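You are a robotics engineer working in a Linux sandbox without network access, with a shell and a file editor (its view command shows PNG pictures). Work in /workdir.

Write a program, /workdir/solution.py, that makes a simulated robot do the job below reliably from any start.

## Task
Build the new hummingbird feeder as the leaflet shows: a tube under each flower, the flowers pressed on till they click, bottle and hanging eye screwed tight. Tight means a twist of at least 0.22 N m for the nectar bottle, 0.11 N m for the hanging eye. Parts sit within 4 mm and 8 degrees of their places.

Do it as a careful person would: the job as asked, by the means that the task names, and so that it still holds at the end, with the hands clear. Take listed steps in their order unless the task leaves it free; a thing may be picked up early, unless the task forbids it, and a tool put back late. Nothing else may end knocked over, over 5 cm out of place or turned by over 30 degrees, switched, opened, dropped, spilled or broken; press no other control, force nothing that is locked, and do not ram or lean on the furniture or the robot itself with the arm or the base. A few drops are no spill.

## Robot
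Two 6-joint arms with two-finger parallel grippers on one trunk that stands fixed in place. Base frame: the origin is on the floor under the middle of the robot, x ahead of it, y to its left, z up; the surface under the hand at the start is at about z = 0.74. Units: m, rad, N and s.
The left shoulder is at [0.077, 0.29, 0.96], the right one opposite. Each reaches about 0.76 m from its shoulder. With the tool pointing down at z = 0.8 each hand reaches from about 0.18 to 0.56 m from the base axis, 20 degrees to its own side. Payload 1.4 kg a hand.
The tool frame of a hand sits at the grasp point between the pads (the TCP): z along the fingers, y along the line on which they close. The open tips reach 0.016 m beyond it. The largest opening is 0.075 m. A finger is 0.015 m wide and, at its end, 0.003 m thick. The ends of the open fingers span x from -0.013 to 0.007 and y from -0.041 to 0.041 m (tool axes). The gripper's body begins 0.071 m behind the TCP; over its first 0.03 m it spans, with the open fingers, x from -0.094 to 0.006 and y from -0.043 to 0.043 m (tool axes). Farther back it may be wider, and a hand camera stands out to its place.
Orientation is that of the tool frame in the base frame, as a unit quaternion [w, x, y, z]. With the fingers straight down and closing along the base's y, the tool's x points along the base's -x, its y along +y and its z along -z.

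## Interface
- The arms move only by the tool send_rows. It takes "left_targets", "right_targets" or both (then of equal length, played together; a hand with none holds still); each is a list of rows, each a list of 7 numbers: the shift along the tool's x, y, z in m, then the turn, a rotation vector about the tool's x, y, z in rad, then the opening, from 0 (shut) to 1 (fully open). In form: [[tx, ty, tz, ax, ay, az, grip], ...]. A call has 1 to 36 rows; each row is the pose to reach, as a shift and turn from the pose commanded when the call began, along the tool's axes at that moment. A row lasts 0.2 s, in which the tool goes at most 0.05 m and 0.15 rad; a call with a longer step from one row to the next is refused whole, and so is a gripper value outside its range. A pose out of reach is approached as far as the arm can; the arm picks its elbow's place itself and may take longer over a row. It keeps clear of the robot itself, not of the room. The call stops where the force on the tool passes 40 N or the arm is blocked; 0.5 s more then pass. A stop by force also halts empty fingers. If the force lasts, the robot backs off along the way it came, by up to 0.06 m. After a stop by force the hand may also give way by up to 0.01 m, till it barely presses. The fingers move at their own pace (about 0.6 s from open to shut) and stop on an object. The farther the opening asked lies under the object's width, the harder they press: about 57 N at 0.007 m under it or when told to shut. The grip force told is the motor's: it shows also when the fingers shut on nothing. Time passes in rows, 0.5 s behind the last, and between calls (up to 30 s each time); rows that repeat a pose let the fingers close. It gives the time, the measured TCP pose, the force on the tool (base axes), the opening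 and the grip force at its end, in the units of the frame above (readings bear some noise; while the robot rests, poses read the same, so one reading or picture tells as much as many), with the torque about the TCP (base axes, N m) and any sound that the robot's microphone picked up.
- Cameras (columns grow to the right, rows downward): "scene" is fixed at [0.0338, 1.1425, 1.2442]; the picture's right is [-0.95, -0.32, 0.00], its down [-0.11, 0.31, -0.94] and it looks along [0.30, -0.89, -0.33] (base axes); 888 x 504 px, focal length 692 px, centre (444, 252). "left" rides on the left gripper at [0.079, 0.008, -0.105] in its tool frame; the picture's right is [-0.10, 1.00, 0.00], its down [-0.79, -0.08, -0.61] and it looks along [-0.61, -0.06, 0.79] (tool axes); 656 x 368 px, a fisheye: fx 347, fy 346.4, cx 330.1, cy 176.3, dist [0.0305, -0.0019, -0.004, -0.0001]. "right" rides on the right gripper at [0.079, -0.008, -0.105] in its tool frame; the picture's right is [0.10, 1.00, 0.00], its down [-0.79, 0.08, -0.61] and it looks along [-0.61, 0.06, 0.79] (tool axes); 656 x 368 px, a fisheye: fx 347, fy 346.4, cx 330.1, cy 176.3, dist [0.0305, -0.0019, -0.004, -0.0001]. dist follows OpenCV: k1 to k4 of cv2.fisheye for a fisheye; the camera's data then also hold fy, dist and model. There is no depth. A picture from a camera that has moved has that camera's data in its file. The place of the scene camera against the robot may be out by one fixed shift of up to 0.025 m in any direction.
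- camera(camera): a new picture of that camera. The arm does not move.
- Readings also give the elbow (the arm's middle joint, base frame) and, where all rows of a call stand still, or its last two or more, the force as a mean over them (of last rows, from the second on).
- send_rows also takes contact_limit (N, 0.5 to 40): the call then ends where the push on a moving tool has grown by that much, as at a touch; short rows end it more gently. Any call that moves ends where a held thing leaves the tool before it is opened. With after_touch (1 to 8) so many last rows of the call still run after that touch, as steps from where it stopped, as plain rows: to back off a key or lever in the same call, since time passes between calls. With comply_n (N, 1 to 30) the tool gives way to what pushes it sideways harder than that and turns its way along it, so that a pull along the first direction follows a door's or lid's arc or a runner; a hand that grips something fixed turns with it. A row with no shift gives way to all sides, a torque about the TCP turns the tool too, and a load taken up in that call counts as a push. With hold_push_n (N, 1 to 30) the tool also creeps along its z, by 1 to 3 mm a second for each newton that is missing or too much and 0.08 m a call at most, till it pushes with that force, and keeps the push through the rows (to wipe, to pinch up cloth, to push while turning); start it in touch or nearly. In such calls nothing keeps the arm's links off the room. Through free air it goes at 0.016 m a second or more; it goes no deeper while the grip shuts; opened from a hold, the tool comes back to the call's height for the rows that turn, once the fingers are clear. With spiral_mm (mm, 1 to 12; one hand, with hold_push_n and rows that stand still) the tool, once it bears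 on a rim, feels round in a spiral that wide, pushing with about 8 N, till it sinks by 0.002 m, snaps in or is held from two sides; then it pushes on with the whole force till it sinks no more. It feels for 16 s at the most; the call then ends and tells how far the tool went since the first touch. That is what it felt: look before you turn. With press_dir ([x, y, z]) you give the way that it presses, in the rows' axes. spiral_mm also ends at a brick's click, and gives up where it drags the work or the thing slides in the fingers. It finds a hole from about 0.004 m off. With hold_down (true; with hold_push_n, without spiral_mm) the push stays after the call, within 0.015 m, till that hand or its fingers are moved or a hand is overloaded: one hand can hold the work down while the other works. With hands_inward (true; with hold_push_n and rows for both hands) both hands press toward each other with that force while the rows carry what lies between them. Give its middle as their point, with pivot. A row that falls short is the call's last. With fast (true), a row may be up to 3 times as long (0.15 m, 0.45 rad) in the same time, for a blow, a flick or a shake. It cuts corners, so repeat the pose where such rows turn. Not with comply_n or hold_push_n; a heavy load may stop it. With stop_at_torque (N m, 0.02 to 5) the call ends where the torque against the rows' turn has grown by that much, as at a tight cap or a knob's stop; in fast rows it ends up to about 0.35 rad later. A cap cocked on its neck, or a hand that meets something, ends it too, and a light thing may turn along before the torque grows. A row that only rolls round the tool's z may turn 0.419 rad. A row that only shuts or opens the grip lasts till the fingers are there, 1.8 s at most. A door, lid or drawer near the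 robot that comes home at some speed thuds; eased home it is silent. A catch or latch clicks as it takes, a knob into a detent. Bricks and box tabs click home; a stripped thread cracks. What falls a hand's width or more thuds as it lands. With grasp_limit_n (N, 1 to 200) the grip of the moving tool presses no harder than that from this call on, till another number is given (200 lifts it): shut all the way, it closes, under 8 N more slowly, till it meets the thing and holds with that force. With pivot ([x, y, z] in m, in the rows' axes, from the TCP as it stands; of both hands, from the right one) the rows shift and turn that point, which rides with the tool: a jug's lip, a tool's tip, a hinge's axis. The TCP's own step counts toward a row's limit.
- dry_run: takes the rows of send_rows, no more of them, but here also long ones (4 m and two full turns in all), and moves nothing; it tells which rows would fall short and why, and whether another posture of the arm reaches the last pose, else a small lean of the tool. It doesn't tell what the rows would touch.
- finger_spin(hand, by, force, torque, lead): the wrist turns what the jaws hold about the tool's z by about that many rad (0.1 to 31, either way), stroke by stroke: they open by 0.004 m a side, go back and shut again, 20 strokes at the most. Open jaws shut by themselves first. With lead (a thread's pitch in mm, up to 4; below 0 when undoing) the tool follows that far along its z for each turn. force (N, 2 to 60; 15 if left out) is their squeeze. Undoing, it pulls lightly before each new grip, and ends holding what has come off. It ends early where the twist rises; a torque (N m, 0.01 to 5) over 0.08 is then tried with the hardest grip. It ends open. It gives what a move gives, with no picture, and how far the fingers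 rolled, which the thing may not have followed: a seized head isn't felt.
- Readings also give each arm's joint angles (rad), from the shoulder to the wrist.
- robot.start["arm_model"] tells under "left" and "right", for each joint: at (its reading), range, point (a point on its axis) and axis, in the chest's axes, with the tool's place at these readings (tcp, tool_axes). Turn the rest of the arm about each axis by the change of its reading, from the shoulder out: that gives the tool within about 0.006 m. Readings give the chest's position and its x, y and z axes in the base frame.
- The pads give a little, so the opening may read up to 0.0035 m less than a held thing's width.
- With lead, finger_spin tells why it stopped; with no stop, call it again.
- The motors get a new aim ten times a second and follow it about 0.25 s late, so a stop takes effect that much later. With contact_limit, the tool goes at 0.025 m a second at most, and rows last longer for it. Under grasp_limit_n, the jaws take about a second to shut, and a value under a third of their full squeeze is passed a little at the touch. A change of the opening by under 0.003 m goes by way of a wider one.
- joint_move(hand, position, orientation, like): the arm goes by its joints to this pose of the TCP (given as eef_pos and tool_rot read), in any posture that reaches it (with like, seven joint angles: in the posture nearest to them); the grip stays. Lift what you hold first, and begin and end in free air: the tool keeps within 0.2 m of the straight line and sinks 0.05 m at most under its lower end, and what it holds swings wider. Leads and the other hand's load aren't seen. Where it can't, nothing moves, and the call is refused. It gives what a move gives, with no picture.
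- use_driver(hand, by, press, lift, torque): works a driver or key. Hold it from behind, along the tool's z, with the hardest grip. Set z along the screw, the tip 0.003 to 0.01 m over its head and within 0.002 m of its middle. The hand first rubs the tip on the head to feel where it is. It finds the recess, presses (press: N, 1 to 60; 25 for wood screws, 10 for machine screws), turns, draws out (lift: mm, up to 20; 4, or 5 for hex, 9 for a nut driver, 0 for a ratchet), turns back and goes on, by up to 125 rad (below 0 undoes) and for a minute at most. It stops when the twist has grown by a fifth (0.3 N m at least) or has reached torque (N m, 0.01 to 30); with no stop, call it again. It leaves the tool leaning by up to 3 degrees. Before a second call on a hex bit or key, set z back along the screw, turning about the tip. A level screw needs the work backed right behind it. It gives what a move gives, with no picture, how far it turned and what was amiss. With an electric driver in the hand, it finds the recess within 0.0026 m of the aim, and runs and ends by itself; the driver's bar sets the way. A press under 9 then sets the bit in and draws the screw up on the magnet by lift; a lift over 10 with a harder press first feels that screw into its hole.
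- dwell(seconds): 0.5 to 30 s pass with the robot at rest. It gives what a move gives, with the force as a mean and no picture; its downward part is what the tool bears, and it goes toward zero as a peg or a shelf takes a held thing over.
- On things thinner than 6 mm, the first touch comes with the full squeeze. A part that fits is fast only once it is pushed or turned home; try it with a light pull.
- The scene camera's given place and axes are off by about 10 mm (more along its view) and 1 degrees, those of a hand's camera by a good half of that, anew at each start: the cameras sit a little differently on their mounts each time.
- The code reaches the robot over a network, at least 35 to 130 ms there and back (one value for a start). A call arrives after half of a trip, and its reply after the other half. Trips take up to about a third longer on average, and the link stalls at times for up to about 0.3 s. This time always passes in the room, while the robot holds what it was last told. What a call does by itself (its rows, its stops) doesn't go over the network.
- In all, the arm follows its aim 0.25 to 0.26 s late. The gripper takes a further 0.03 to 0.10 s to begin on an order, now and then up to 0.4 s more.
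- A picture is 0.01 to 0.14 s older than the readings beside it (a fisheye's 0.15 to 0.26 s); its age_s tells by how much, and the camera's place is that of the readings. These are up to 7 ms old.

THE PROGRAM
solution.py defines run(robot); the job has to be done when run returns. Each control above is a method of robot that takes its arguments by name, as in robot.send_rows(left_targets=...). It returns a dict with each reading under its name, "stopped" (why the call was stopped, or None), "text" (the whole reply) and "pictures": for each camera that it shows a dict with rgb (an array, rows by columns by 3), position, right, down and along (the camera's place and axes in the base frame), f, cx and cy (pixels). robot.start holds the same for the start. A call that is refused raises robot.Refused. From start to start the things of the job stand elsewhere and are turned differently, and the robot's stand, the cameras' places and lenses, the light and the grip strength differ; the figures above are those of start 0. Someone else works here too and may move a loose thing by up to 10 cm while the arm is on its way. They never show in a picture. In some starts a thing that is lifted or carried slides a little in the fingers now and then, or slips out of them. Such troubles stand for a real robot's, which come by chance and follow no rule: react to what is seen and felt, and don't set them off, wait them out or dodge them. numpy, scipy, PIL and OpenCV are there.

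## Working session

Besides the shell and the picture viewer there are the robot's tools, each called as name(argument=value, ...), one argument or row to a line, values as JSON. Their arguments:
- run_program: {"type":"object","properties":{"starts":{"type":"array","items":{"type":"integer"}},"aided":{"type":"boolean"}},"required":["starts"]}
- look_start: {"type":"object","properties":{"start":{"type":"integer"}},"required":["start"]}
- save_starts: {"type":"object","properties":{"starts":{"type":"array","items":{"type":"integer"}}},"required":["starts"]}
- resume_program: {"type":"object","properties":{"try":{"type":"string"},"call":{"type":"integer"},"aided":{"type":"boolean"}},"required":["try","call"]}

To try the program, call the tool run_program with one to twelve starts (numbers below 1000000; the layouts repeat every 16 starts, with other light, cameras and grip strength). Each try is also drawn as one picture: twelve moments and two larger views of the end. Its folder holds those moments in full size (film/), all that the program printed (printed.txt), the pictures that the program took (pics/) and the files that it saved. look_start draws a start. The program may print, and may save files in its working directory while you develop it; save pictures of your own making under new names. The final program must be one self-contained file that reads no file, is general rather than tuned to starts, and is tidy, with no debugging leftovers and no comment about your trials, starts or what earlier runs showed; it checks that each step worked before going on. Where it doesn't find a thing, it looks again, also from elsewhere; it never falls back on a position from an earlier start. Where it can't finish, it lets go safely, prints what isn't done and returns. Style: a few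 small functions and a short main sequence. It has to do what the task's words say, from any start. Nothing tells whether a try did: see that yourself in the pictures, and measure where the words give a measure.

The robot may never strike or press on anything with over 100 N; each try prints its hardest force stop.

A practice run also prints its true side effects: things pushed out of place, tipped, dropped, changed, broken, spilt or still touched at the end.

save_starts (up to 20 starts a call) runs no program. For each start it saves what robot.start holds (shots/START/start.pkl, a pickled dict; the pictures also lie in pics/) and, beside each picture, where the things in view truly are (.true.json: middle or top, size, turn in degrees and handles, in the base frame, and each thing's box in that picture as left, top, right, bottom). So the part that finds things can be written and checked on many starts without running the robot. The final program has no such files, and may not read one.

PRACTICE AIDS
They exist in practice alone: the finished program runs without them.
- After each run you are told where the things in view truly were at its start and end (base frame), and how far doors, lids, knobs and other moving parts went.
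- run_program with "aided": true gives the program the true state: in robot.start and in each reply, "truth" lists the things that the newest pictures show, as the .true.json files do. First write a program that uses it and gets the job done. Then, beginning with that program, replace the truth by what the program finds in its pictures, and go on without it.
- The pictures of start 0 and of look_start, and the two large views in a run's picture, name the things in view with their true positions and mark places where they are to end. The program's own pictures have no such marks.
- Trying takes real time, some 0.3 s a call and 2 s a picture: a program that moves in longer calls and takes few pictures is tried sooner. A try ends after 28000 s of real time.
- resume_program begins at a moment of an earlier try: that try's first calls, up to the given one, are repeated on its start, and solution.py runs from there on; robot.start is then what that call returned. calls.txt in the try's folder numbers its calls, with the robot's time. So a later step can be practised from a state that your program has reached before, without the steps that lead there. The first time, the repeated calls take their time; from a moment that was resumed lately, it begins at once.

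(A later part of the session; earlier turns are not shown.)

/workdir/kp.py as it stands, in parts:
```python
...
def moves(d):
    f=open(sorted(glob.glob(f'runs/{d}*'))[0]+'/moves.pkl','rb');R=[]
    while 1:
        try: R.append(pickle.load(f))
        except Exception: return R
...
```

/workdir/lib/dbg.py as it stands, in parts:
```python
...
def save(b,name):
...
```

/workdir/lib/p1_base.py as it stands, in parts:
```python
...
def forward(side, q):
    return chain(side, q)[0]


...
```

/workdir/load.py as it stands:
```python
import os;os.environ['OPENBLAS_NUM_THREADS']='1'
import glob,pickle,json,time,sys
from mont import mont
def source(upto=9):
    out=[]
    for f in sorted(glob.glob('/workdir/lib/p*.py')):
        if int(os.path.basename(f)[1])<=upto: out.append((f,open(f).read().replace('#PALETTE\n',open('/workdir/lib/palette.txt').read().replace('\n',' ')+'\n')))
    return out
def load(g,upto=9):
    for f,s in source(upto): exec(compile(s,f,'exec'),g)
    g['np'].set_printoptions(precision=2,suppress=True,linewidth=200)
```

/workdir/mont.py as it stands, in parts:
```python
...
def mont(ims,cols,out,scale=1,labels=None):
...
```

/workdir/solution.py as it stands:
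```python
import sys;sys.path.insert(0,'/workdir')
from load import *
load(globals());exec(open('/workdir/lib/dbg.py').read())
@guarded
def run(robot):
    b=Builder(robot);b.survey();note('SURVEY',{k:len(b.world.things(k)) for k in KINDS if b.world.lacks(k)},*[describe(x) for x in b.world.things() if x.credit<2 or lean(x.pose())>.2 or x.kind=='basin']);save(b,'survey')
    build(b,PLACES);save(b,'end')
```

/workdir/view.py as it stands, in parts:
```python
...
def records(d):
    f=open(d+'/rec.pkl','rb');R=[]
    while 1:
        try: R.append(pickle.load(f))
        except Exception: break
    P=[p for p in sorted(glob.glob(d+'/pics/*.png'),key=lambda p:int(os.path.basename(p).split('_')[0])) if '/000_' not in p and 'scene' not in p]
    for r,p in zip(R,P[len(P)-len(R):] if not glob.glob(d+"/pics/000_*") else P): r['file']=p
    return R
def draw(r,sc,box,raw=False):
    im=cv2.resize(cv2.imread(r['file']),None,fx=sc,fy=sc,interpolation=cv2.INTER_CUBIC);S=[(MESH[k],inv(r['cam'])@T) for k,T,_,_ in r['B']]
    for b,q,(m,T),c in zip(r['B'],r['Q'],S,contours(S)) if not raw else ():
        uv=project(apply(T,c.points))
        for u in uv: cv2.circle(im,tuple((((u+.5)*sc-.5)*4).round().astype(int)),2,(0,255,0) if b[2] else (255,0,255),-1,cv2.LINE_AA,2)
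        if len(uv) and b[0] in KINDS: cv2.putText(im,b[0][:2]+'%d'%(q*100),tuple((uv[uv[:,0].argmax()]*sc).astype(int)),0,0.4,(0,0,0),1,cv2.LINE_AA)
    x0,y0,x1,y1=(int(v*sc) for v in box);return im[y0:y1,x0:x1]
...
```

```bash
cd /workdir; cat runs/018_start41/log.txt | cut -c1-130 | sed -n '1,140p'
```

```text
20 t52 SURVEY {'eye': 0} basin(436 20 773 l0 h3 c2)
20 t52 PICK cover(599 409 751 l0 h38 c2) left tilt 21 w38 o57 cost 0.7
23 t68 MISHAP the cover does not show where it was
30 t86 PICK cover(640 366 751 l0 h38 c2) left tilt 35 w38 o57 cost 0.9
40 t100   held w 36.3 [9.0 -0.1 21.5] q0.55
61 t124   down 31.0 [-1.3 -0.3 28.3]
62 t126   down 0 [-1.6 -0.7 -0.4]
63 t126   seen [-0.6 -0.5 0.3] 3.4 True
67 t131   after [-0.5 -0.7 0.2] 2.6 q0.85
67 t131 PICK tube(280 -18 756 l0 h0 c2) right tilt 0 w14 o33 cost 0.5
78 t153   held w 12.8 [-2.1 0.1 34.3] q0.79
88 t166   down 14.0 [-0.4 0.4 11.9]
89 t168   down 0 [0.7 0.8 2.4]
90 t175   stirred [-0.0 0.8 1.6]
91 t175   seen [1.2 0.5 2.5] 0.5 True
95 t180   after [0.3 0.0 -0.3] 14.3 q0.90
95 t180 PICK tube(435 192 756 l0 h-2 c2) left tilt 0 w14 o33 cost 0.6
107 t202   held w 12.9 [-2.6 -0.1 36.2] q0.83
130 t225   down 14.0 [-0.2 -0.3 13.5]
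131 t227   down 0 [-0.7 -0.4 -0.2]
132 t227   seen [-0.0 -0.9 -0.2] 2.5 True
136 t231   after [-0.0 -0.5 -2.3] 8.9 q0.93
136 t231 PICK tube(258 461 756 l0 h0 c2) left tilt 0 w14 o33 cost 0.5
147 t247   held w 12.9 [-1.4 -0.3 34.2] q0.74
160 t264   down 14.0 [0.6 -0.2 14.0]
161 t266   down 0 [0.3 -1.2 2.1]
162 t273   stirred [-0.1 -1.0 1.8]
163 t273   seen [0.8 -1.3 2.5] 6.0 True
167 t278   after [0.4 -0.6 -0.2] 15.4 q0.87
167 t278 PICK tube(470 333 756 l0 h2 c2) left tilt 14 w14 o33 cost 1.2
177 t292   held w 12.5 [6.6 -0.1 36.2] q0.86
217 t340   down 14.0 [0.1 0.2 12.1]
218 t342   down 0 [0.2 0.2 2.3]
219 t350   stirred [-0.5 0.8 0.5]
220 t350   seen [0.6 0.6 0.8] 5.1 True
224 t354   after [-0.4 0.0 -1.5] 3.5 q0.86
224 t354 PICK tube(256 254 756 l0 h0 c2) left tilt 14 w14 o33 cost 1.3
235 t370   held w 13.0 [5.9 -0.2 34.5] q0.81
287 t438   down 14.0 [-0.0 -1.3 18.2]
288 t445   stirred [0.1 -1.3 17.6]
292 t449   down 14.0 [1.4 -1.7 17.4]
293 t456   stirred [1.2 -1.3 16.7]
301 t464   down 14.0 [-1.6 -0.9 17.4]
302 t472   stirred [-2.0 -1.1 16.8]
314 t483   down 14.0 [-1.5 -0.7 17.3]
315 t491   stirred [-1.6 -0.4 16.6]
317 t492 MISHAP the tube did not go in
333 t526 PICK tube(399 146 756 l0 h30 c2) left tilt 14 w14 o33 cost 1.2
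343 t540   held w 12.6 [5.1 -0.0 33.5] q0.88
358 t559   down 14.0 [-0.4 0.1 10.3]
359 t561   down 0 [-0.7 -0.7 3.1]
360 t568   stirred [-1.0 0.0 2.6]
386 t598   down 14.0 [-1.6 2.1 18.9]
387 t606   stirred [-2.3 2.2 18.7]
408 t626   down 14.0 [-1.8 0.5 18.3]
409 t633   stirred [-2.6 0.3 18.0]
420 t643   down 14.0 [-0.8 -1.0 16.4]
421 t650   stirred [0.1 -1.0 14.2]
422 t652   down 0 [0.8 -1.4 3.0]
423 t660   stirred [0.2 -1.8 1.4]
424 t660   seen [1.0 -2.0 1.9] 10.6 True
428 t664   after [0.9 -1.1 -2.7] 8.2 q0.86
428 t664 PICK flower(435 -369 749 l0 h51 c2) right tilt 7 w30 o49 cost 0.7
439 t685   held w 28.4 [-0.0 -0.1 21.3] q0.91
450 t699   down 2.5 [0.1 -0.4 2.0]
451 t700   reply send_rows  {'heard': 'snap'}
451 t700   down 0 [-0.2 0.0 -0.4]
452 t700   seen [0.7 0.0 0.4] 4.3 True
456 t705   after [0.1 -0.6 1.7] 24.5 q0.91
456 t705 PICK flower(264 26 750 l0 h35 c2) left tilt 7 w30 o49 cost 0.7
468 t729   held w 28.4 [1.0 0.0 23.3] q0.86
482 t748   down 2.5 [0.8 -0.0 9.0]
483 t755   stirred [-2.1 1.0 1.4]
484 t757   reply send_rows  {'heard': 'snap'}
484 t757   down 0 [-2.4 -0.1 -0.5]
485 t757   seen [-1.0 0.9 -0.0] 7.3 True
489 t761   after [-1.4 1.2 0.8] 28.9 q0.90
489 t761 PICK flower(398 -274 749 l1 h17 c2) right tilt 7 w30 o49 cost 0.7
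501 t782   held w 28.4 [0.9 -0.2 21.3] q0.91
519 t804   down 2.5 [-0.2 0.5 1.6]
520 t805   reply send_rows  {'heard': 'snap'}
520 t805   down 0 [-0.2 0.1 -1.7]
521 t805   seen [0.8 -0.7 -0.5] 5.0 True
525 t810   after [0.4 -1.3 0.6] 19.0 q0.89
525 t810 PICK flower(265 -99 749 l0 h78 c2) right tilt 7 w30 o49 cost 0.7
538 t828   held w 28.5 [2.1 -0.1 22.1] q0.88
551 t846   down 2.5 [0.7 1.2 8.4]
552 t853   stirred [-3.3 -1.4 2.7]
553 t855   reply send_rows  {'heard': 'snap'}
553 t855   down 0 [-2.6 -0.6 -1.8]
554 t855   seen [-1.1 -0.7 -0.3] 5.2 True
558 t860   after [-1.6 -1.2 0.8] 25.4 q0.91
558 t860 PICK flower(604 -413 749 l0 h55 c2) right tilt 21 w30 o49 cost 1.0
568 t875   held w 28.5 [5.4 0.0 21.5] q0.91
589 t901   down 2.5 [1.3 1.2 7.6]
590 t909   stirred [0.9 0.9 7.2]
594 t913   down 2.5 [1.4 1.2 7.4]
595 t920   stirred [0.9 1.6 7.0]
599 t924   down 2.5 [1.6 1.1 7.1]
600 t932   stirred [1.4 1.2 6.6]
604 t936   down 2.5 [0.6 -0.8 2.1]
605 t938   reply send_rows  {'heard': 'snap'}
605 t938   down 0 [-0.3 -0.7 -3.2]
606 t938   seen [0.6 -1.0 -1.5] 3.5 True
610 t942   after [0.4 -2.0 -0.4] 20.6 q0.90
610 t942 PICK basin(438 19 773 l0 h3 c2) left tilt 7 w18 o37 cost 0.2
621 t963   held w 17.4 [6.4 0.3 65.6] q0.71
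635 t983 PICK perch(280 -294 765 l0 h78 c2) right tilt 7 w8 o27 cost 0.1
648 t1006   held w 6.7 [3.9 0.3 46.3] q0.73
656 t1018   down 8.5 [-0.3 1.0 7.9]
657 t1019   down 0 [-0.1 1.6 -1.9]
658 t1019   seen [1.0 0.6 -1.8] 2.1 True
662 t1024   after [1.0 1.3 -2.5] 12.6 q0.86
662 t1024 PICK perch(291 -249 764 l0 h77 c2) right tilt 7 w8 o27 cost 0.1
673 t1039   held w 6.9 [4.7 0.2 43.2] q0.66
682 t1050   down 8.5 [2.1 1.8 13.2]
683 t1058   stirred [1.8 1.6 12.7]
687 t1062   down 8.5 [0.2 0.7 10.7]
688 t1070   stirred [-1.7 0.9 8.1]
689 t1071   down 0 [-1.4 1.1 -2.2]
690 t1071   seen [-0.4 1.1 -1.9] 6.4 True
694 t1076   after [0.7 0.8 -2.5] 22.8 q0.90
694 t1076 PICK perch(301 -204 765 l0 h77 c2) right tilt 14 w8 o27 cost 0.2
705 t1090   held w 6.4 [7.6 0.8 43.8] q0.80
719 t1110   down 8.5 [0.2 0.7 12.3]
720 t1117   stirred [-0.5 1.0 11.6]
744 t1140   down 8.5 [0.4 3.0 9.1]
745 t1141   down 0 [-0.6 2.5 -3.9]
746 t1141   seen [-0.4 3.7 -3.4] 8.2 True
750 t1146   after [-1.5 4.0 -4.6] 3.9 q0.91
750 t1146 UNSURE perch
750 t1146 PICK perch(312 -159 765 l0 h77 c2) left tilt 21 w8 o27 cost 0.3
764 t1173   held w 6.6 [12.2 0.1 44.5] q0.71
768 t1179 MISHAP the basin does not show where it was
784 t1212 PICK perch(396 284 761 l0 h89 c2) left tilt 7 w8 o27 cost 0.1
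794 t1228   held w 6.7 [5.3 -0.1 45.5] q0.88
805 t1243   down 8.5 [-0.3 0.4 7.7]
806 t1244   down 0 [0.2 0.2 -1.0]
807 t1244   seen [0.2 0.5 -0.7] 3.0 True
811 t1249   after [0.8 -0.0 -1.5] 23.2 q0.86
```

```bash
cd /workdir; cat > mv.py <<'EOF'
# mv.py cols scale [box] -- 45:87 45:r346 ...   (run prefix via RUN env, default 018)
from view import *
a=sys.argv;k=a.index('--');box=list(map(int,a[3:k])) or (0,0,656,330);ims=[];lab=[];C={}
for x in a[k+1:]:
    s,x=x.split(':');raw=x[0]=='r';x=x.lstrip('r')
    d=sorted(glob.glob('runs/%s_start%s'%(os.environ.get('RUN','018'),s)))[0]
    if d not in C: C[d]=records(d)
    R=C[d]
    sel=[r for r in R if int(x.split('-')[0])<=r['call']<=int(x.split('-')[1])] if '-' in x else [min(R,key=lambda r:abs(r['call']-int(x)))]
    ims+=[draw(r,float(a[2]),box,raw) for r in sel];lab+=['%s:%d%s'%(s,r['call'],r['side'][0]) for r in sel]
mont(ims,int(a[1]),'v/m.png',1,lab)
EOF
python mv.py 3 0.9 -- 45:87 45:346 38:934 36:1370 39:55 39:105 38:583 43:820 39:1207 45:642 42:381 41:23
```

```text
(no output)
```

View /workdir/v/m.png

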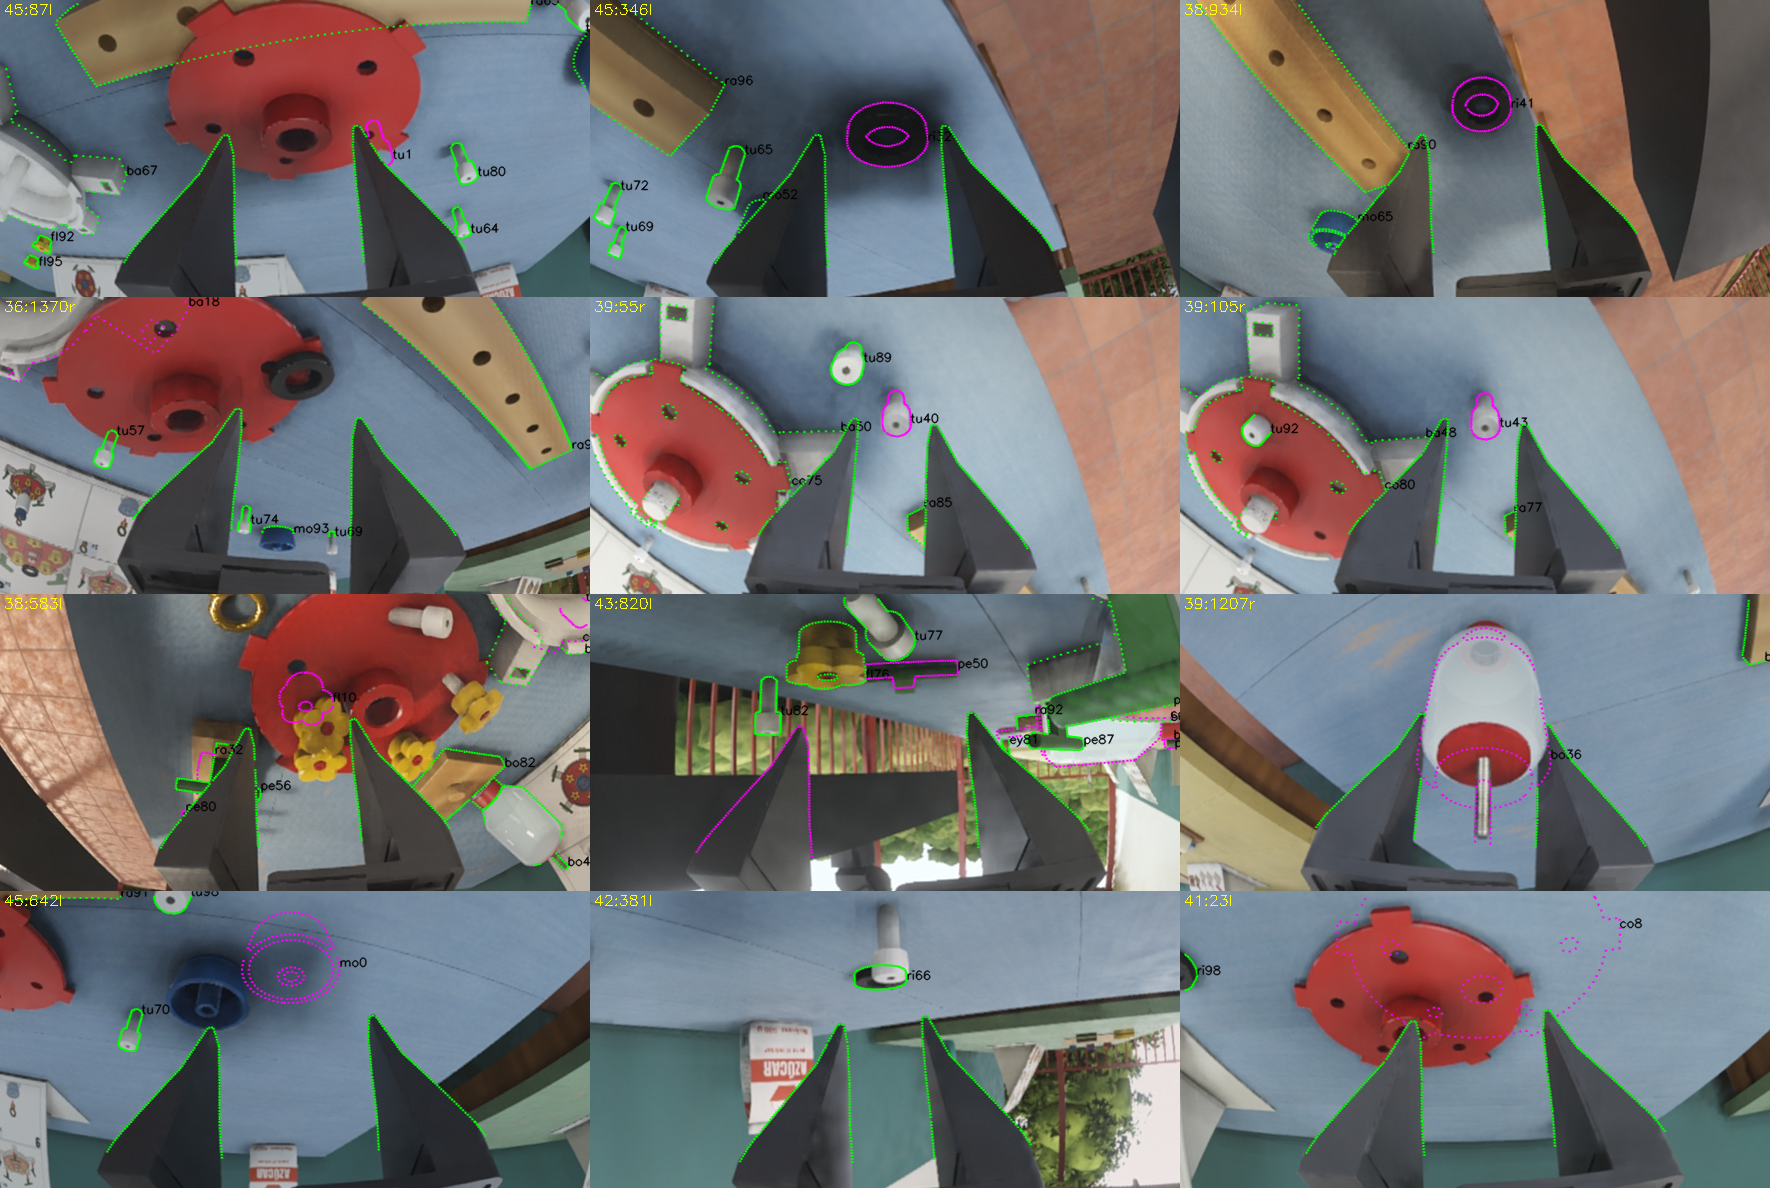

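```bash
cd /workdir; for x in 32:335 38:766 40:629 43:161 39:92 36:327; do s=${x%:*}; c=${x#*:}; echo "== $x"; awk -v c=$c '$1>=c-14 && $1<=c' runs/018_start$s/log.txt | cut -c1-150 | tail -3; grep -E "^ *$c[ :.]" runs/018_start$s/calls.txt | cut -c1-400; done; cat kp.py | head -20
```

```text
== 32:335
331 t538 PICK tube(315 221 756 l0 h2 c2) left tilt 28 w14 o33 cost 1.2
334 t546   reply send_rows  {'left hand out of reach, approached as far as the arm can': "row 3 (row 3: the arm would meet the robot's body; short by 
335 t547 MISHAP a pose was out of reach
335 547.3 s joint_move
== 38:766
765 t1282   reply send_rows  {'left hand out of reach, approached as far as the arm can': "row 1 (row 1: the arm would meet the robot's body; short by
766 t1283   reply joint_move  {'stops so far': '1, the hardest at 40 N'}
766 t1283 MISHAP a pose was out of reach
766 1282.9 s joint_move
== 40:629
622 t969 PICK flower(208 -185 749 l1 h42 c2) left tilt 42 w30 o49 cost 4.5
628 t984   reply send_rows  {'left hand out of reach, approached as far as the arm can': "row 2 (row 2: the arm would meet the robot's body; short by 
629 t984 MISHAP a pose was out of reach
629 984.3 s joint_move
== 43:161
156 t253 PICK tube(191 -79 756 l0 h-0 c2) left tilt -14 w14 o33 cost 1.8
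160 t268   reply send_rows  {'left hand out of reach, approached as far as the arm can': "row 2 (row 2: the arm would meet the robot's body; short by 
161 t268 MISHAP a pose was out of reach
161 268.5 s joint_move
== 39:92
86 t161 PICK tube(291 311 756 l0 h0 c2) left tilt 28 w14 o33 cost 1.1
91 t178   reply send_rows  {'left hand out of reach, approached as far as the arm can': "row 3 (row 3: the arm would meet the robot's body; short by 0
92 t179 MISHAP a pose was out of reach
92 178.8 s joint_move
== 36:327
326 t923   reply send_rows  {'right hand out of reach, approached as far as the arm can': 'row 1 (row 1: joint 4 at its end (1 is at the shoulder); sh
327 t924   reply joint_move  {'stops so far': '4, the hardest at 40 N'}
327 t924 MISHAP a pose was out of reach
327 923.8 s joint_move
from load import *
load(globals(),1)
def moves(d):
    f=open(sorted(glob.glob(f'runs/{d}*'))[0]+'/moves.pkl','rb');R=[]
    while 1:
        try: R.append(pickle.load(f))
        except Exception: return R
if __name__=='__main__':
    E=[];T=[]
    for d in sys.argv[1:]:
        for c,s,cmd,q,ft,*_ in moves(d):
            E.append(cmd-q);T.append(jacobian(s,q,forward(s,q)[:3,3]).T@ft)
    E,T=np.array(E),np.array(T)
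    for j in range(6): p=np.polyfit(E[:,j],T[:,j],1);print(j+1,p,np.std(T[:,j]-np.polyval(p,E[:,j])).round(3),E[:,j].std().round(4))
```

```bash
cd /workdir; python mv.py 4 1.3 160 40 500 260 -- 33:219 33:291 34:215 35:444 35:613 38:273 39:174 39:255 42:288 42:454 32:892 45:703 33:1089 34:2157 35:471 35:1210 36:33 38:188 38:476 39:1034 39:1269 41:768 42:418 42:706
```

```text
(no output)
```

View /workdir/v/m.png

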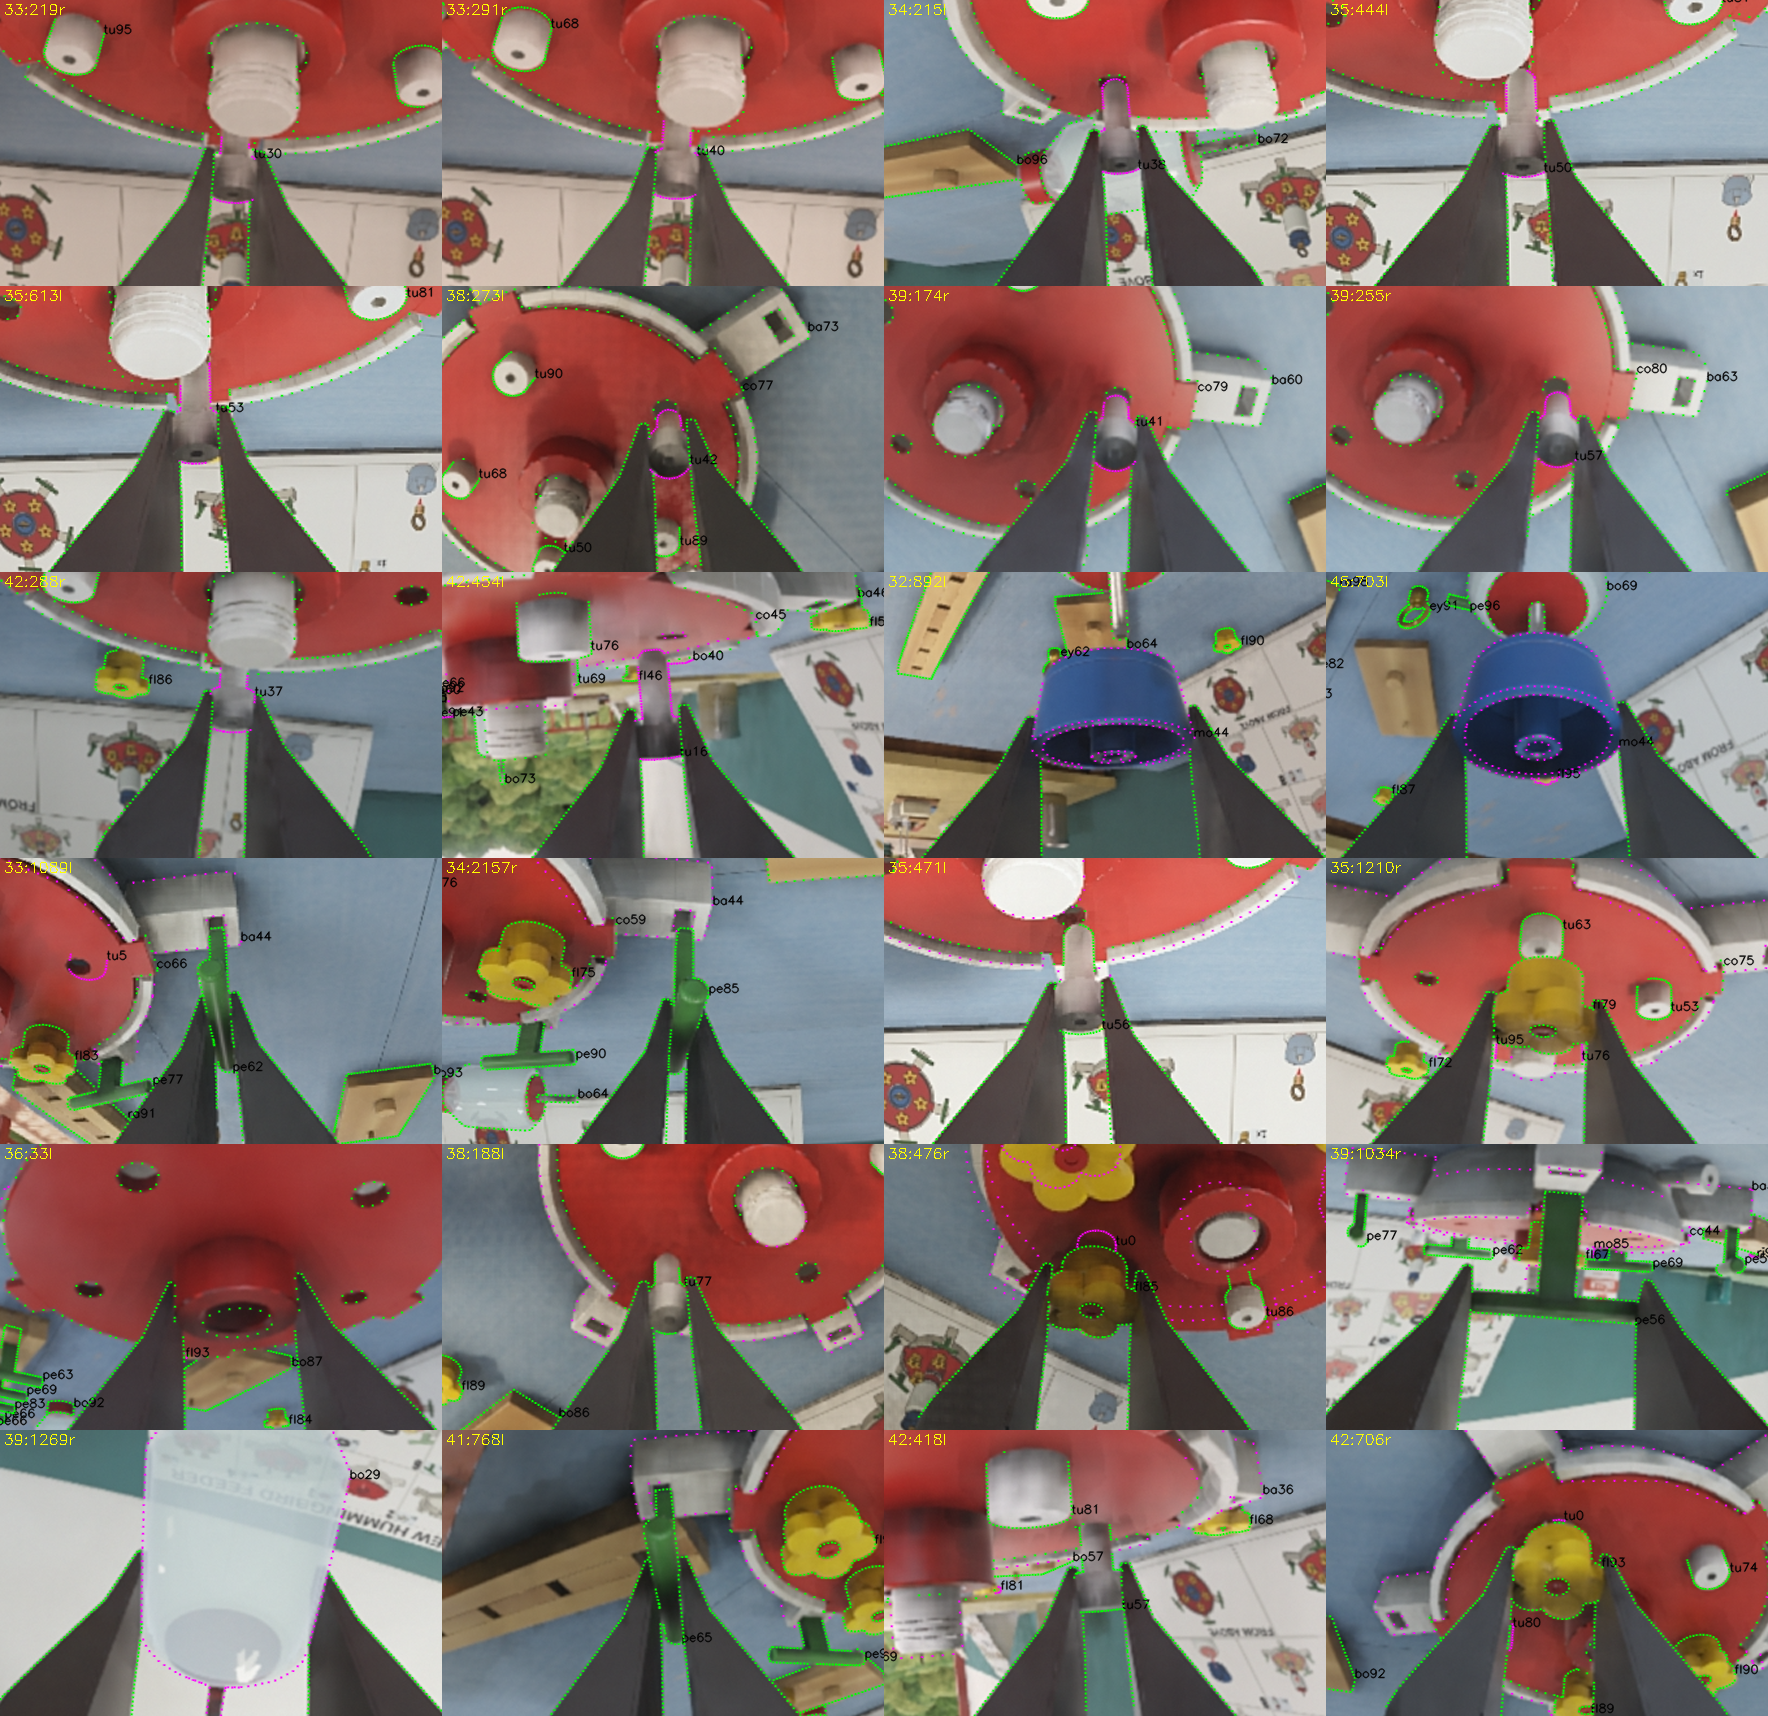

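```bash
cd /workdir; cat tr.py; python - <<'EOF'
from view import *
R=records('runs/018_start41')
r=[r for r in R if r['call']<=287][-1]
print(r['call']);
t=r['truth'];print(type(t))
for x in (t if isinstance(t,list) else t.items()): print(str(x)[:260])
EOF
grep -h "would meet\|at its end" runs/018_start*/log.txt | cut -c1-330 | awk 'NR%8==1' | head -12
```

```text
# tr.py run calls...: truth at calls
from view import *
d=sorted(glob.glob(f'runs/{sys.argv[1]}*'))[0];R=records(d)
for c in sys.argv[2:]:
    r=min(R,key=lambda r:abs(r['call']-int(c)));print(r['call']);t=r['truth']
    print(json.dumps(t)[:3000])
280
<class 'list'>
{'name': 'feeder basin', 'centre': [0.438, 0.027, 0.773], 'size': [0.222, 0.211, 0.065], 'yaw': -15.0, 'tilt': 0, 'foot_top_z': [0.74, 0.805]}
{'name': 'feeder cover', 'centre': [0.432, 0.017, 0.779], 'size': [0.156, 0.15, 0.022], 'yaw': 128.0, 'tilt': 0, 'foot_top_z': [0.768, 0.79]}
{'name': 'feed tube', 'centre': [0.484, 0.021, 0.767], 'size': [0.014, 0.014, 0.032], 'yaw': 108.0, 'tilt': 0, 'foot_top_z': [0.751, 0.783]}
{'name': 'feeder perch', 'centre': [0.308, -0.159, 0.765], 'size': [0.008, 0.056, 0.042], 'yaw': -103.0, 'tilt': 0, 'foot_top_z': [0.744, 0.786]}
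{'name': 'feed tube', 'centre': [0.393, 0.046, 0.767], 'size': [0.014, 0.014, 0.032], 'yaw': -72.0, 'tilt': 0, 'foot_top_z': [0.751, 0.783]}
{'name': 'feeder perch', 'centre': [0.298, -0.203, 0.765], 'size': [0.008, 0.056, 0.042], 'yaw': -103.0, 'tilt': 0, 'foot_top_z': [0.744, 0.786]}
{'name': 'feed tube', 'centre': [0.448, 0.067, 0.767], 'size': [0.014, 0.014, 0.032], 'yaw': -88.0, 'tilt': 0, 'foot_top_z': [0.751, 0.783]}
{'name': 'feeder perch', 'centre': [0.287, -0.248, 0.765], 'size': [0.008, 0.056, 0.042], 'yaw': -103.0, 'tilt': 0, 'foot_top_z': [0.744, 0.786]}
{'name': 'feed tube', 'centre': [0.396, -0.012, 0.767], 'size': [0.014, 0.014, 0.032], 'yaw': -97.0, 'tilt': 0, 'foot_top_z': [0.751, 0.783]}
{'name': 'feeder perch', 'centre': [0.276, -0.293, 0.765], 'size': [0.008, 0.056, 0.042], 'yaw': -103.0, 'tilt': 0, 'foot_top_z': [0.744, 0.786]}
{'name': 'feed tube', 'centre': [0.452, -0.025, 0.79], 'size': [0.014, 0.014, 0.032], 'yaw': -126.0, 'tilt': 5, 'foot_top_z': [0.773, 0.807]}
{'name': 'feeder perch', 'centre': [0.266, -0.338, 0.765], 'size': [0.008, 0.056, 0.042], 'yaw': -103.0, 'tilt': 0, 'foot_top_z': [0.744, 0.786]}
{'name': 'seal ring', 'centre': [0.581, 0.201, 0.743], 'size': [0.036, 0.034, 0.007], 'yaw': -173.0, 'tilt': 0, 'foot_top_z': [0.74, 0.747]}
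{'name': 'ant moat', 'centre': [0.409, 0.446, 0.753], 'size': [0.052, 0.052, 0.027], 'yaw': 100.0, 'tilt': 0, 'foot_top_z': [0.74, 0.767]}
{'name': 'feeder flower', 'centre': [0.262, -0.098, 0.75], 'size': [0.031, 0.029, 0.02], 'yaw': 168.0, 'tilt': 0, 'foot_top_z': [0.74, 0.759]}
{'name': 'feeder flower', 'centre': [0.262, 0.026, 0.75], 'size': [0.031, 0.029, 0.02], 'yaw': 125.0, 'tilt': 0, 'foot_top_z': [0.74, 0.759]}
334 t546   reply send_rows  {'left hand out of reach, approached as far as the arm can': "row 3 (row 3: the arm would meet the robot's body; short by 0.005 m and 0.0 rad)"}
438 t854   reply send_rows  {'left hand out of reach, approached as far as the arm can': "row 2 (row 2: the arm would meet the robot's body; short by 0.005 m and 0.0 rad)"}
831 t1425   reply send_rows  {'left hand out of reach, approached as far as the arm can': "row 1 (row 1: the arm would meet the robot's body; short by 0.01 m and 0.017 rad)", 'stops so far': '1, the hardest at 40 N'}
628 t984   reply send_rows  {'left hand out of reach, approached as far as the arm can': "row 2 (row 2: the arm would meet the robot's body; short by 0.007 m and 0.0 rad)"}
735 t1230   reply send_rows  {'left hand out of reach, approached as far as the arm can': "row 2 (row 2: the arm would meet the robot's body; short by 0.003 m and 0.0 rad)"}
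217 t447   reply send_rows  {'left hand out of reach, approached as far as the arm can': "row 2 (row 2: the arm would meet the robot's body; short by 0.007 m and 0.0 rad)"}
```

```bash
cd /workdir; cat > fl.py <<'EOF'
from kp import *
import collections
import matplotlib
EOF
python fl.py; cat > fl.py <<'EOF'
from kp import *
import collections
cnt=collections.Counter();F=[]
for d in sorted(glob.glob('runs/018_start*')):
    M=moves(d[5:]);last={}
    for c,s,cmd,q,ft,sag,name,C in M:
        cnt[name]+=1
        if name=='flick':
            b=last[s];w=C[1]-b-sag;k=C[0]-b-sag
            F.append((int(d[-2:]),s=='left',c,*w[3:],*k[3:],*(q-b)))
        last[s]=q
print(cnt);F=np.array(F);np.save('/tmp/F.npy',F)
im=np.full((900,1500,3),255,np.uint8)
for j in range(3):
    w,k,a=F[:,3+j],F[:,6+j],F[:,12+j];m=abs(w)>1e-5
    s=np.sign(w)
    for lo,hi in ((1,2),(2,3),(3,5),(5,8),(8,14),(14,41)):
        n=m&(abs(w)*1e3>=lo)&(abs(w)*1e3<hi)
        if n.sum(): print(j+4,lo,hi,n.sum(),'ach pct',np.percentile((a*s)[n]*1e3,[5,25,50,75,95]).round(1),'kick',np.percentile(abs(k[n])*1e3,[5,50,95]).round(1))
    print('unwanted',np.percentile(abs(a[~m])*1e3,[50,90,99]).round(2))
print('j1-3 drift',np.percentile(abs(F[:,9:12])*1e3,[50,90,99],axis=0).round(2))
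EOF
python fl.py; python - <<'EOF'
from kp import *
np.set_printoptions(precision=1,suppress=True,linewidth=200)
M=moves('018_start41');last={}
for c,s,cmd,q,ft,sag,name,C in M:
    if 236<=c<=287:
        b=last[s];print(c,name[:5],'want',(C[-1]-b-sag)*1e3,'got',(q-b)*1e3,'kick',(C[0]-b-sag)[3:]*1e3 if name=='flick' else '')
    last[s]=q
print(sag*1e3)
EOF
```

```text
Counter({'follow': 9460, 'flick': 2745, 'grip': 1530, 'stir': 358})
4 1 2 423 ach pct [-0.5  0.1  1.2  3.2  7. ] kick [19.1 26.3 37.3]
4 2 3 519 ach pct [-0.4  0.2  1.7  3.8  8.7] kick [21.2 28.  39. ]
4 3 5 560 ach pct [-0.5  0.6  2.9  6.1 10.5] kick [24.1 32.5 44.1]
4 5 8 459 ach pct [-0.   2.4  5.6  9.3 14.6] kick [29.9 38.  50.1]
4 8 14 325 ach pct [-0.1  1.4 10.  14.2 19.8] kick [38.  48.8 61.2]
4 14 41 145 ach pct [-1.4  0.   0.8  2.6 21.3] kick [51.  69.5 89. ]
unwanted [0.27 1.46 6.45]
5 1 2 262 ach pct [-0.1  0.6  1.6  2.3  4.5] kick [22.6 26.4 32.8]
5 2 3 454 ach pct [-0.   1.3  2.1  3.3  5.2] kick [24.2 28.4 34.1]
5 3 5 533 ach pct [0.4 2.1 3.6 4.9 7.2] kick [26.8 32.1 40.8]
5 5 8 266 ach pct [ 0.2  4.7  6.4  7.9 10.3] kick [32.  38.2 48.5]
5 8 14 194 ach pct [ 0.1  6.  10.2 12.2 15.3] kick [40.6 48.6 58.4]
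5 14 41 238 ach pct [ 0.   5.4 13.7 18.4 25. ] kick [52.2 71.  87. ]
unwanted [0.25 1.28 1.97]
6 3 5 297 ach pct [-0.1  1.7  3.2  5.1  7.7] kick [22.5 28.1 35.8]
6 5 8 98 ach pct [-0.1  2.9  5.8  7.6 13.6] kick [27.8 33.2 42.8]
6 8 14 39 ach pct [-0.1  1.5  9.5 13.7 15.8] kick [36.6 44.8 50.5]
6 14 41 21 ach pct [13.8 15.2 16.  17.8 18.9] kick [43.9 48.  53.7]
unwanted [0.2  0.72 1.92]
j1-3 drift [[ 0.53  0.3   0.38]
 [ 2.    1.13  2.17]
 [ 8.46  6.21 15.76]]
236 follo want [ -460.9  1060.9 -1820.4   729.7  -123.4  -554.9] got [ -461.   1026.6 -1818.1   727.5  -122.1  -551.6] kick 
238 follo want [ -2.2  28.9  46.6 -55.   11.1  -2.6] got [ -1.7  15.6  37.6 -51.3  10.4  -0.3] kick 
239 follo want [-0.3 13.4  9.2 -3.1 -0.6 -2.2] got [ 0.7 -1.8 11.1 -8.  -0.  -1.3] kick 
240 follo want [-0.9 15.3 -1.8  4.9 -0.7 -0.8] got [-1.1  7.1 -7.5 15.3 -0.1  1.5] kick 
241 follo want [  0.3   8.2   5.7 -10.3  -0.7  -2.3] got [  1.   -0.5   4.9 -10.6  -0.1  -0.9] kick 
242 follo want [-0.7  8.8  0.8  0.4 -0.7 -1.3] got [-0.7  1.7  2.2  0.1 -1.7 -0.2] kick 
245 follo want [-1.7 13.1  1.4 -8.7  0.8 -0.2] got [-0.9 17.6 -4.8  1.9  1.6 -0.3] kick 
246 flick want [ 0.  -0.   0.  -6.6  0.   0. ] got [-0.8 -2.1  0.  -8.2 -1.4 -0.3] kick [-32.9   0.    0. ]
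247 flick want [ 0.  -0.   0.   3.1  0.   0. ] got [ 1.5  0.  -0.   0.2  1.7  0.4] kick [22.9  0.   0. ]
248 flick want [ 0.  -0.   0.   2.9  1.8  0. ] got [ 0.1 -0.   0.   0.   2.  -0. ] kick [24.5 26.9  0. ]
249 flick want [ 0.  -0.   0.   2.9  0.   0. ] got [-0.1  1.2 -2.5  5.2  0.3  0. ] kick [26.5  0.   0. ]
251 follo want [ -16.   194.9 -392.7  282.5  -49.2   -5. ] got [ -15.1  179.6 -405.2  272.1  -49.    -3.2] kick 
252 follo want [ 0.4 16.1 14.  10.8 -5.1 -0.9] got [-0.2  8.6  3.8 10.  -5.4  0.1] kick 
253 follo want [ 0.6  7.5 10.2  0.8  0.1 -1. ] got [ 0.8 16.6  1.8  5.1  0.7 -0.1] kick 
254 follo want [-0.1 -9.   8.5 -4.3 -0.7 -0.8] got [-0.2 -7.1 14.4 -8.1 -0.5 -0.1] kick 
255 follo want [ 0.1 -1.9 -5.9  3.8 -0.3 -0.7] got [ 0.3 -3.3  5.4  5.2 -0.1  0.1] kick 
256 flick want [ 0.   0.   0.  -5.7 -0.   0. ] got [  0.2   5.7 -12.1  -3.8   0.3   0.1] kick [-31.9  -0.    0. ]
257 flick want [0.  0.  0.  5.6 0.  0. ] got [ 0.5  4.3 -7.5 10.5 -0.3  0.2] kick [33.  0.  0.]
259 follo want [  2.6 -55.8  97.9 -66.7  14.5  -0.2] got [  2.2 -53.7 106.5 -65.2   6.8   0.1] kick 
260 follo want [ 0.7 -1.8 -8.2 -0.9  6.7 -0.1] got [-0.5 -1.1 -7.  -2.1  3.4 -0.3] kick 
261 follo want [ 1.2 -0.7 -1.2  1.2  3.   0.2] got [  0.8   9.5 -19.3  15.    2.1  -0.4] kick 
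262 follo want [  0.5 -10.1  18.2 -13.7   0.7   0.6] got [ -0.5  -7.   14.3 -17.4  -0.5   0.4] kick 
263 follo want [ 1.1 -3.   3.9  3.9  1.1  0.3] got [ 0.5  0.2  0.2 12.1  0.7 -0.5] kick 
264 follo want [ 0.6 -3.2  3.8 -8.1  0.3  0.8] got [-0.3 -1.9  6.3 -9.  -0.2  0.4] kick 
265 flick want [ 0.  -0.   0.   2.9 -2.2  0. ] got [ -0.5   6.4 -12.   10.4  -0.6  -0. ] kick [ 24.2 -27.8   0. ]
266 flick want [ 0.  -0.   0.  -0.  -3.1  0. ] got [ 0.5  2.5 -5.4  2.5 -2.1  0.2] kick [ -0.  -31.2   0. ]
268 follo want [  8.6 -38.7  68.3 -48.   28.8   2.3] got [  7.9 -30.7  66.3 -43.2  24.    2.6] kick 
269 follo want [ 1.1 -7.7  2.3 -4.3  3.  -0.1] got [ 0.4 -0.5  0.3 -6.2  1.5  0.3] kick 
270 follo want [ 0.7 -7.2  2.   1.9  1.4 -0.4] got [-0.1 -3.2  7.1 -0.4  1.  -0.3] kick 
271 follo want [ 0.9 -4.  -5.1  2.3  0.2 -0.1] got [ 0.  -2.3  4.4 -1.9 -0.   0. ] kick 
272 follo want [ 0.9 -1.7 -9.4  4.3  0.2 -0. ] got [ -0.8   4.7 -11.9  11.3   0.4  -0.3] kick 
273 follo want [ 1.7 -6.4  2.5 -7.  -0.3  0.3] got [ 0.9 -3.1  5.7 -8.7 -0.6  0.3] kick 
274 flick want [ 0.  -0.   0.  -3.5 -2.2  0. ] got [-1.2  4.1 -7.4 -3.8 -1.5  0.5] kick [-23.7 -29.5   0. ]
275 flick want [ 0. -0.  0.  5. -4.  0.] got [-0.5 -1.2  1.6  1.4 -3.7 -0.1] kick [ 27.2 -34.6   0. ]
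276 flick want [ 0.  -0.   0.   2.9 -2.   0. ] got [ 0.6 -0.3  0.3  0.6 -1.9  0.1] kick [ 24.  -29.8   0. ]
277 flick want [ 0.  -0.   0.   2.3  0.   0. ] got [ 0.3 -0.4  0.5 -0.4  0.7  0.1] kick [24.2  0.   0. ]
278 flick want [ 0.  -0.   0.   2.6  0.   0. ] got [ 0.4 -0.3  0.8  3.8 -0.4 -0.6] kick [26.7  0.   0. ]
279 flick want [ 0.  -0.   0.  -1.7  2.6  0. ] got [-0.1  1.1 -1.4 -3.6  6.   0.1] kick [-23.7  31.4   0. ]
281 follo want [-0.2 -8.6  5.3  5.8  0.4 -0.7] got [ 0.3 -1.4  0.7  9.5 -0.1 -0.1] kick 
282 follo want [-0.4 -7.2  4.6 -3.7  0.4 -0.6] got [ -0.1  -6.4  13.7 -15.    0.    0.2] kick 
283 follo want [-0.2 -0.8 -9.  11.3  0.2 -0.7] got [  0.4   5.3 -19.5  16.5  -0.5  -0.1] kick 
284 flick want [ 0.  -0.   0.   1.3  2.   0. ] got [-0.4  1.3 -2.9  1.6  3.9 -0. ] kick [21.4 27.7  0. ]
285 flick want [ 0.  -0.   0.   1.7 -3.5  0. ] got [-0.7 -0.1 -0.1 -0.2 -3.7  0.5] kick [ 22.2 -30.2   0. ]
286 flick want [ 0.  -0.   0.   2.2 -2.2  0. ] got [ 0.6 -1.8  3.1  0.   0.5 -0.4] kick [ 24.6 -26.7   0. ]
287 follo want [  0.1   2.4  42.5 -36.9  -1.2  -0.4] got [ -1.4 -15.3  45.7 -38.4  -0.8   0.2] kick 
[ 0.  -4.6 -3.9 -0.4 -0.4  0. ]Traceback (most recent call last):
  File "/workdir/fl.py", line 3, in <module>
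    import matplotlib
ModuleNotFoundError: No module named 'matplotlib'
```

```bash
cd /workdir; ls; ls runs | tr '\n' ' '; grep -l -i "dither" *.py runs/00*/solution.py runs/01[0-2]*/solution.py 2>/dev/null
```

```text
__pycache__
c0.py
dev_full.py
e.py
ed.py
err.pkl
f1.pkl
fake.py
finger.pkl
fit1.py
fitfinger.py
fitlib.py
fl.py
k0.py
kp.py
lib
load.py
m1.py
m2.py
mont.py
mv.py
pal0.py
pal1.py
par.pkl
pics
rec.pkl
rec0.pkl
runs
s1.py
s2.py
s3.py
s4.py
s5.py
s6.py
s7.py
shapefit.py
shots
solution.py
src
start0
t1.py
t2.py
t3.py
top.log
tr.py
v
view.py
002_start0 003_start0 003_start1 004_start0 005_start8 006_start6 007_start18 007_start19 007_start20 007_start21 007_start22 007_start25 007_start26 007_start27 007_start29 007_start31 008_start0 008_start19 009_start19 010_start21 011_start21 012_start21 013_start21 014_start21 015_start21 016_start21 017_start21 018_start32 018_start33 018_start34 018_start35 018_start36 018_start38 018_start39 018_start40 018_start41 018_start42 018_start43 018_start45 
```

```bash
cd /workdir; cat > fr.py <<'EOF'
from kp import *
np.set_printoptions(precision=1,suppress=True,linewidth=200)
D=[]
for d in sorted(glob.glob('runs/018_start*')):
    M=moves(d[5:]);last={}
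    for c,s,cmd,q,ft,sag,name,C in M:
        if name=='follow' and s in last and len(C)>3 and np.allclose(C[-2],C[-3]):
            lead=(C[-2]-C[-1])/np.array([8,23,15,17,16,13])*1e3
            T=forward(s,q)
            if np.allclose(C[-4],C[-3]): D.append((int(d[-2:]),s=='left',c,len(C),*lead,*(C[-2]-q),*q,*(q-last[s]),T[2,3]))
        last[s]=q
D=np.array(D);np.save('/tmp/D.npy',D);print(D.shape)
runs=[32,33,40,41]
W,H=300,200
im=np.full((H*8,W*6,3),255,np.uint8)
for a,(r,l) in enumerate(product(runs,(0,1))):
  for j in range(6):
    m=(D[:,0]==r)&(D[:,1]==l)&(abs(D[:,4+j])>.99)&(abs(D[:,22+j])>0.02)
    x=(D[m,16+j]-Q_LOW[j])/(Q_HIGH[j]-Q_LOW[j]);y=D[m,10+j]*1e3
    cv2.rectangle(im,(j*W,a*H),(j*W+W,a*H+H),(0,0,0));
    for g in (-20,0,20): cv2.line(im,(j*W,a*H+H//2-2*g),(j*W+W,a*H+H//2-2*g),(200,200,200))
    for u,v,s,n in zip(x,y,D[m,4+j],D[m,3]): cv2.circle(im,(int(j*W+u*W),int(a*H+H/2-np.clip(v,-49,49)*2)),1 if n>8 else 2,(0,0,255) if s>0 else (255,0,0),-1)
cv2.imwrite('v/m.png',im)
EOF
python fr.py
```

```text
(7875, 29)
```

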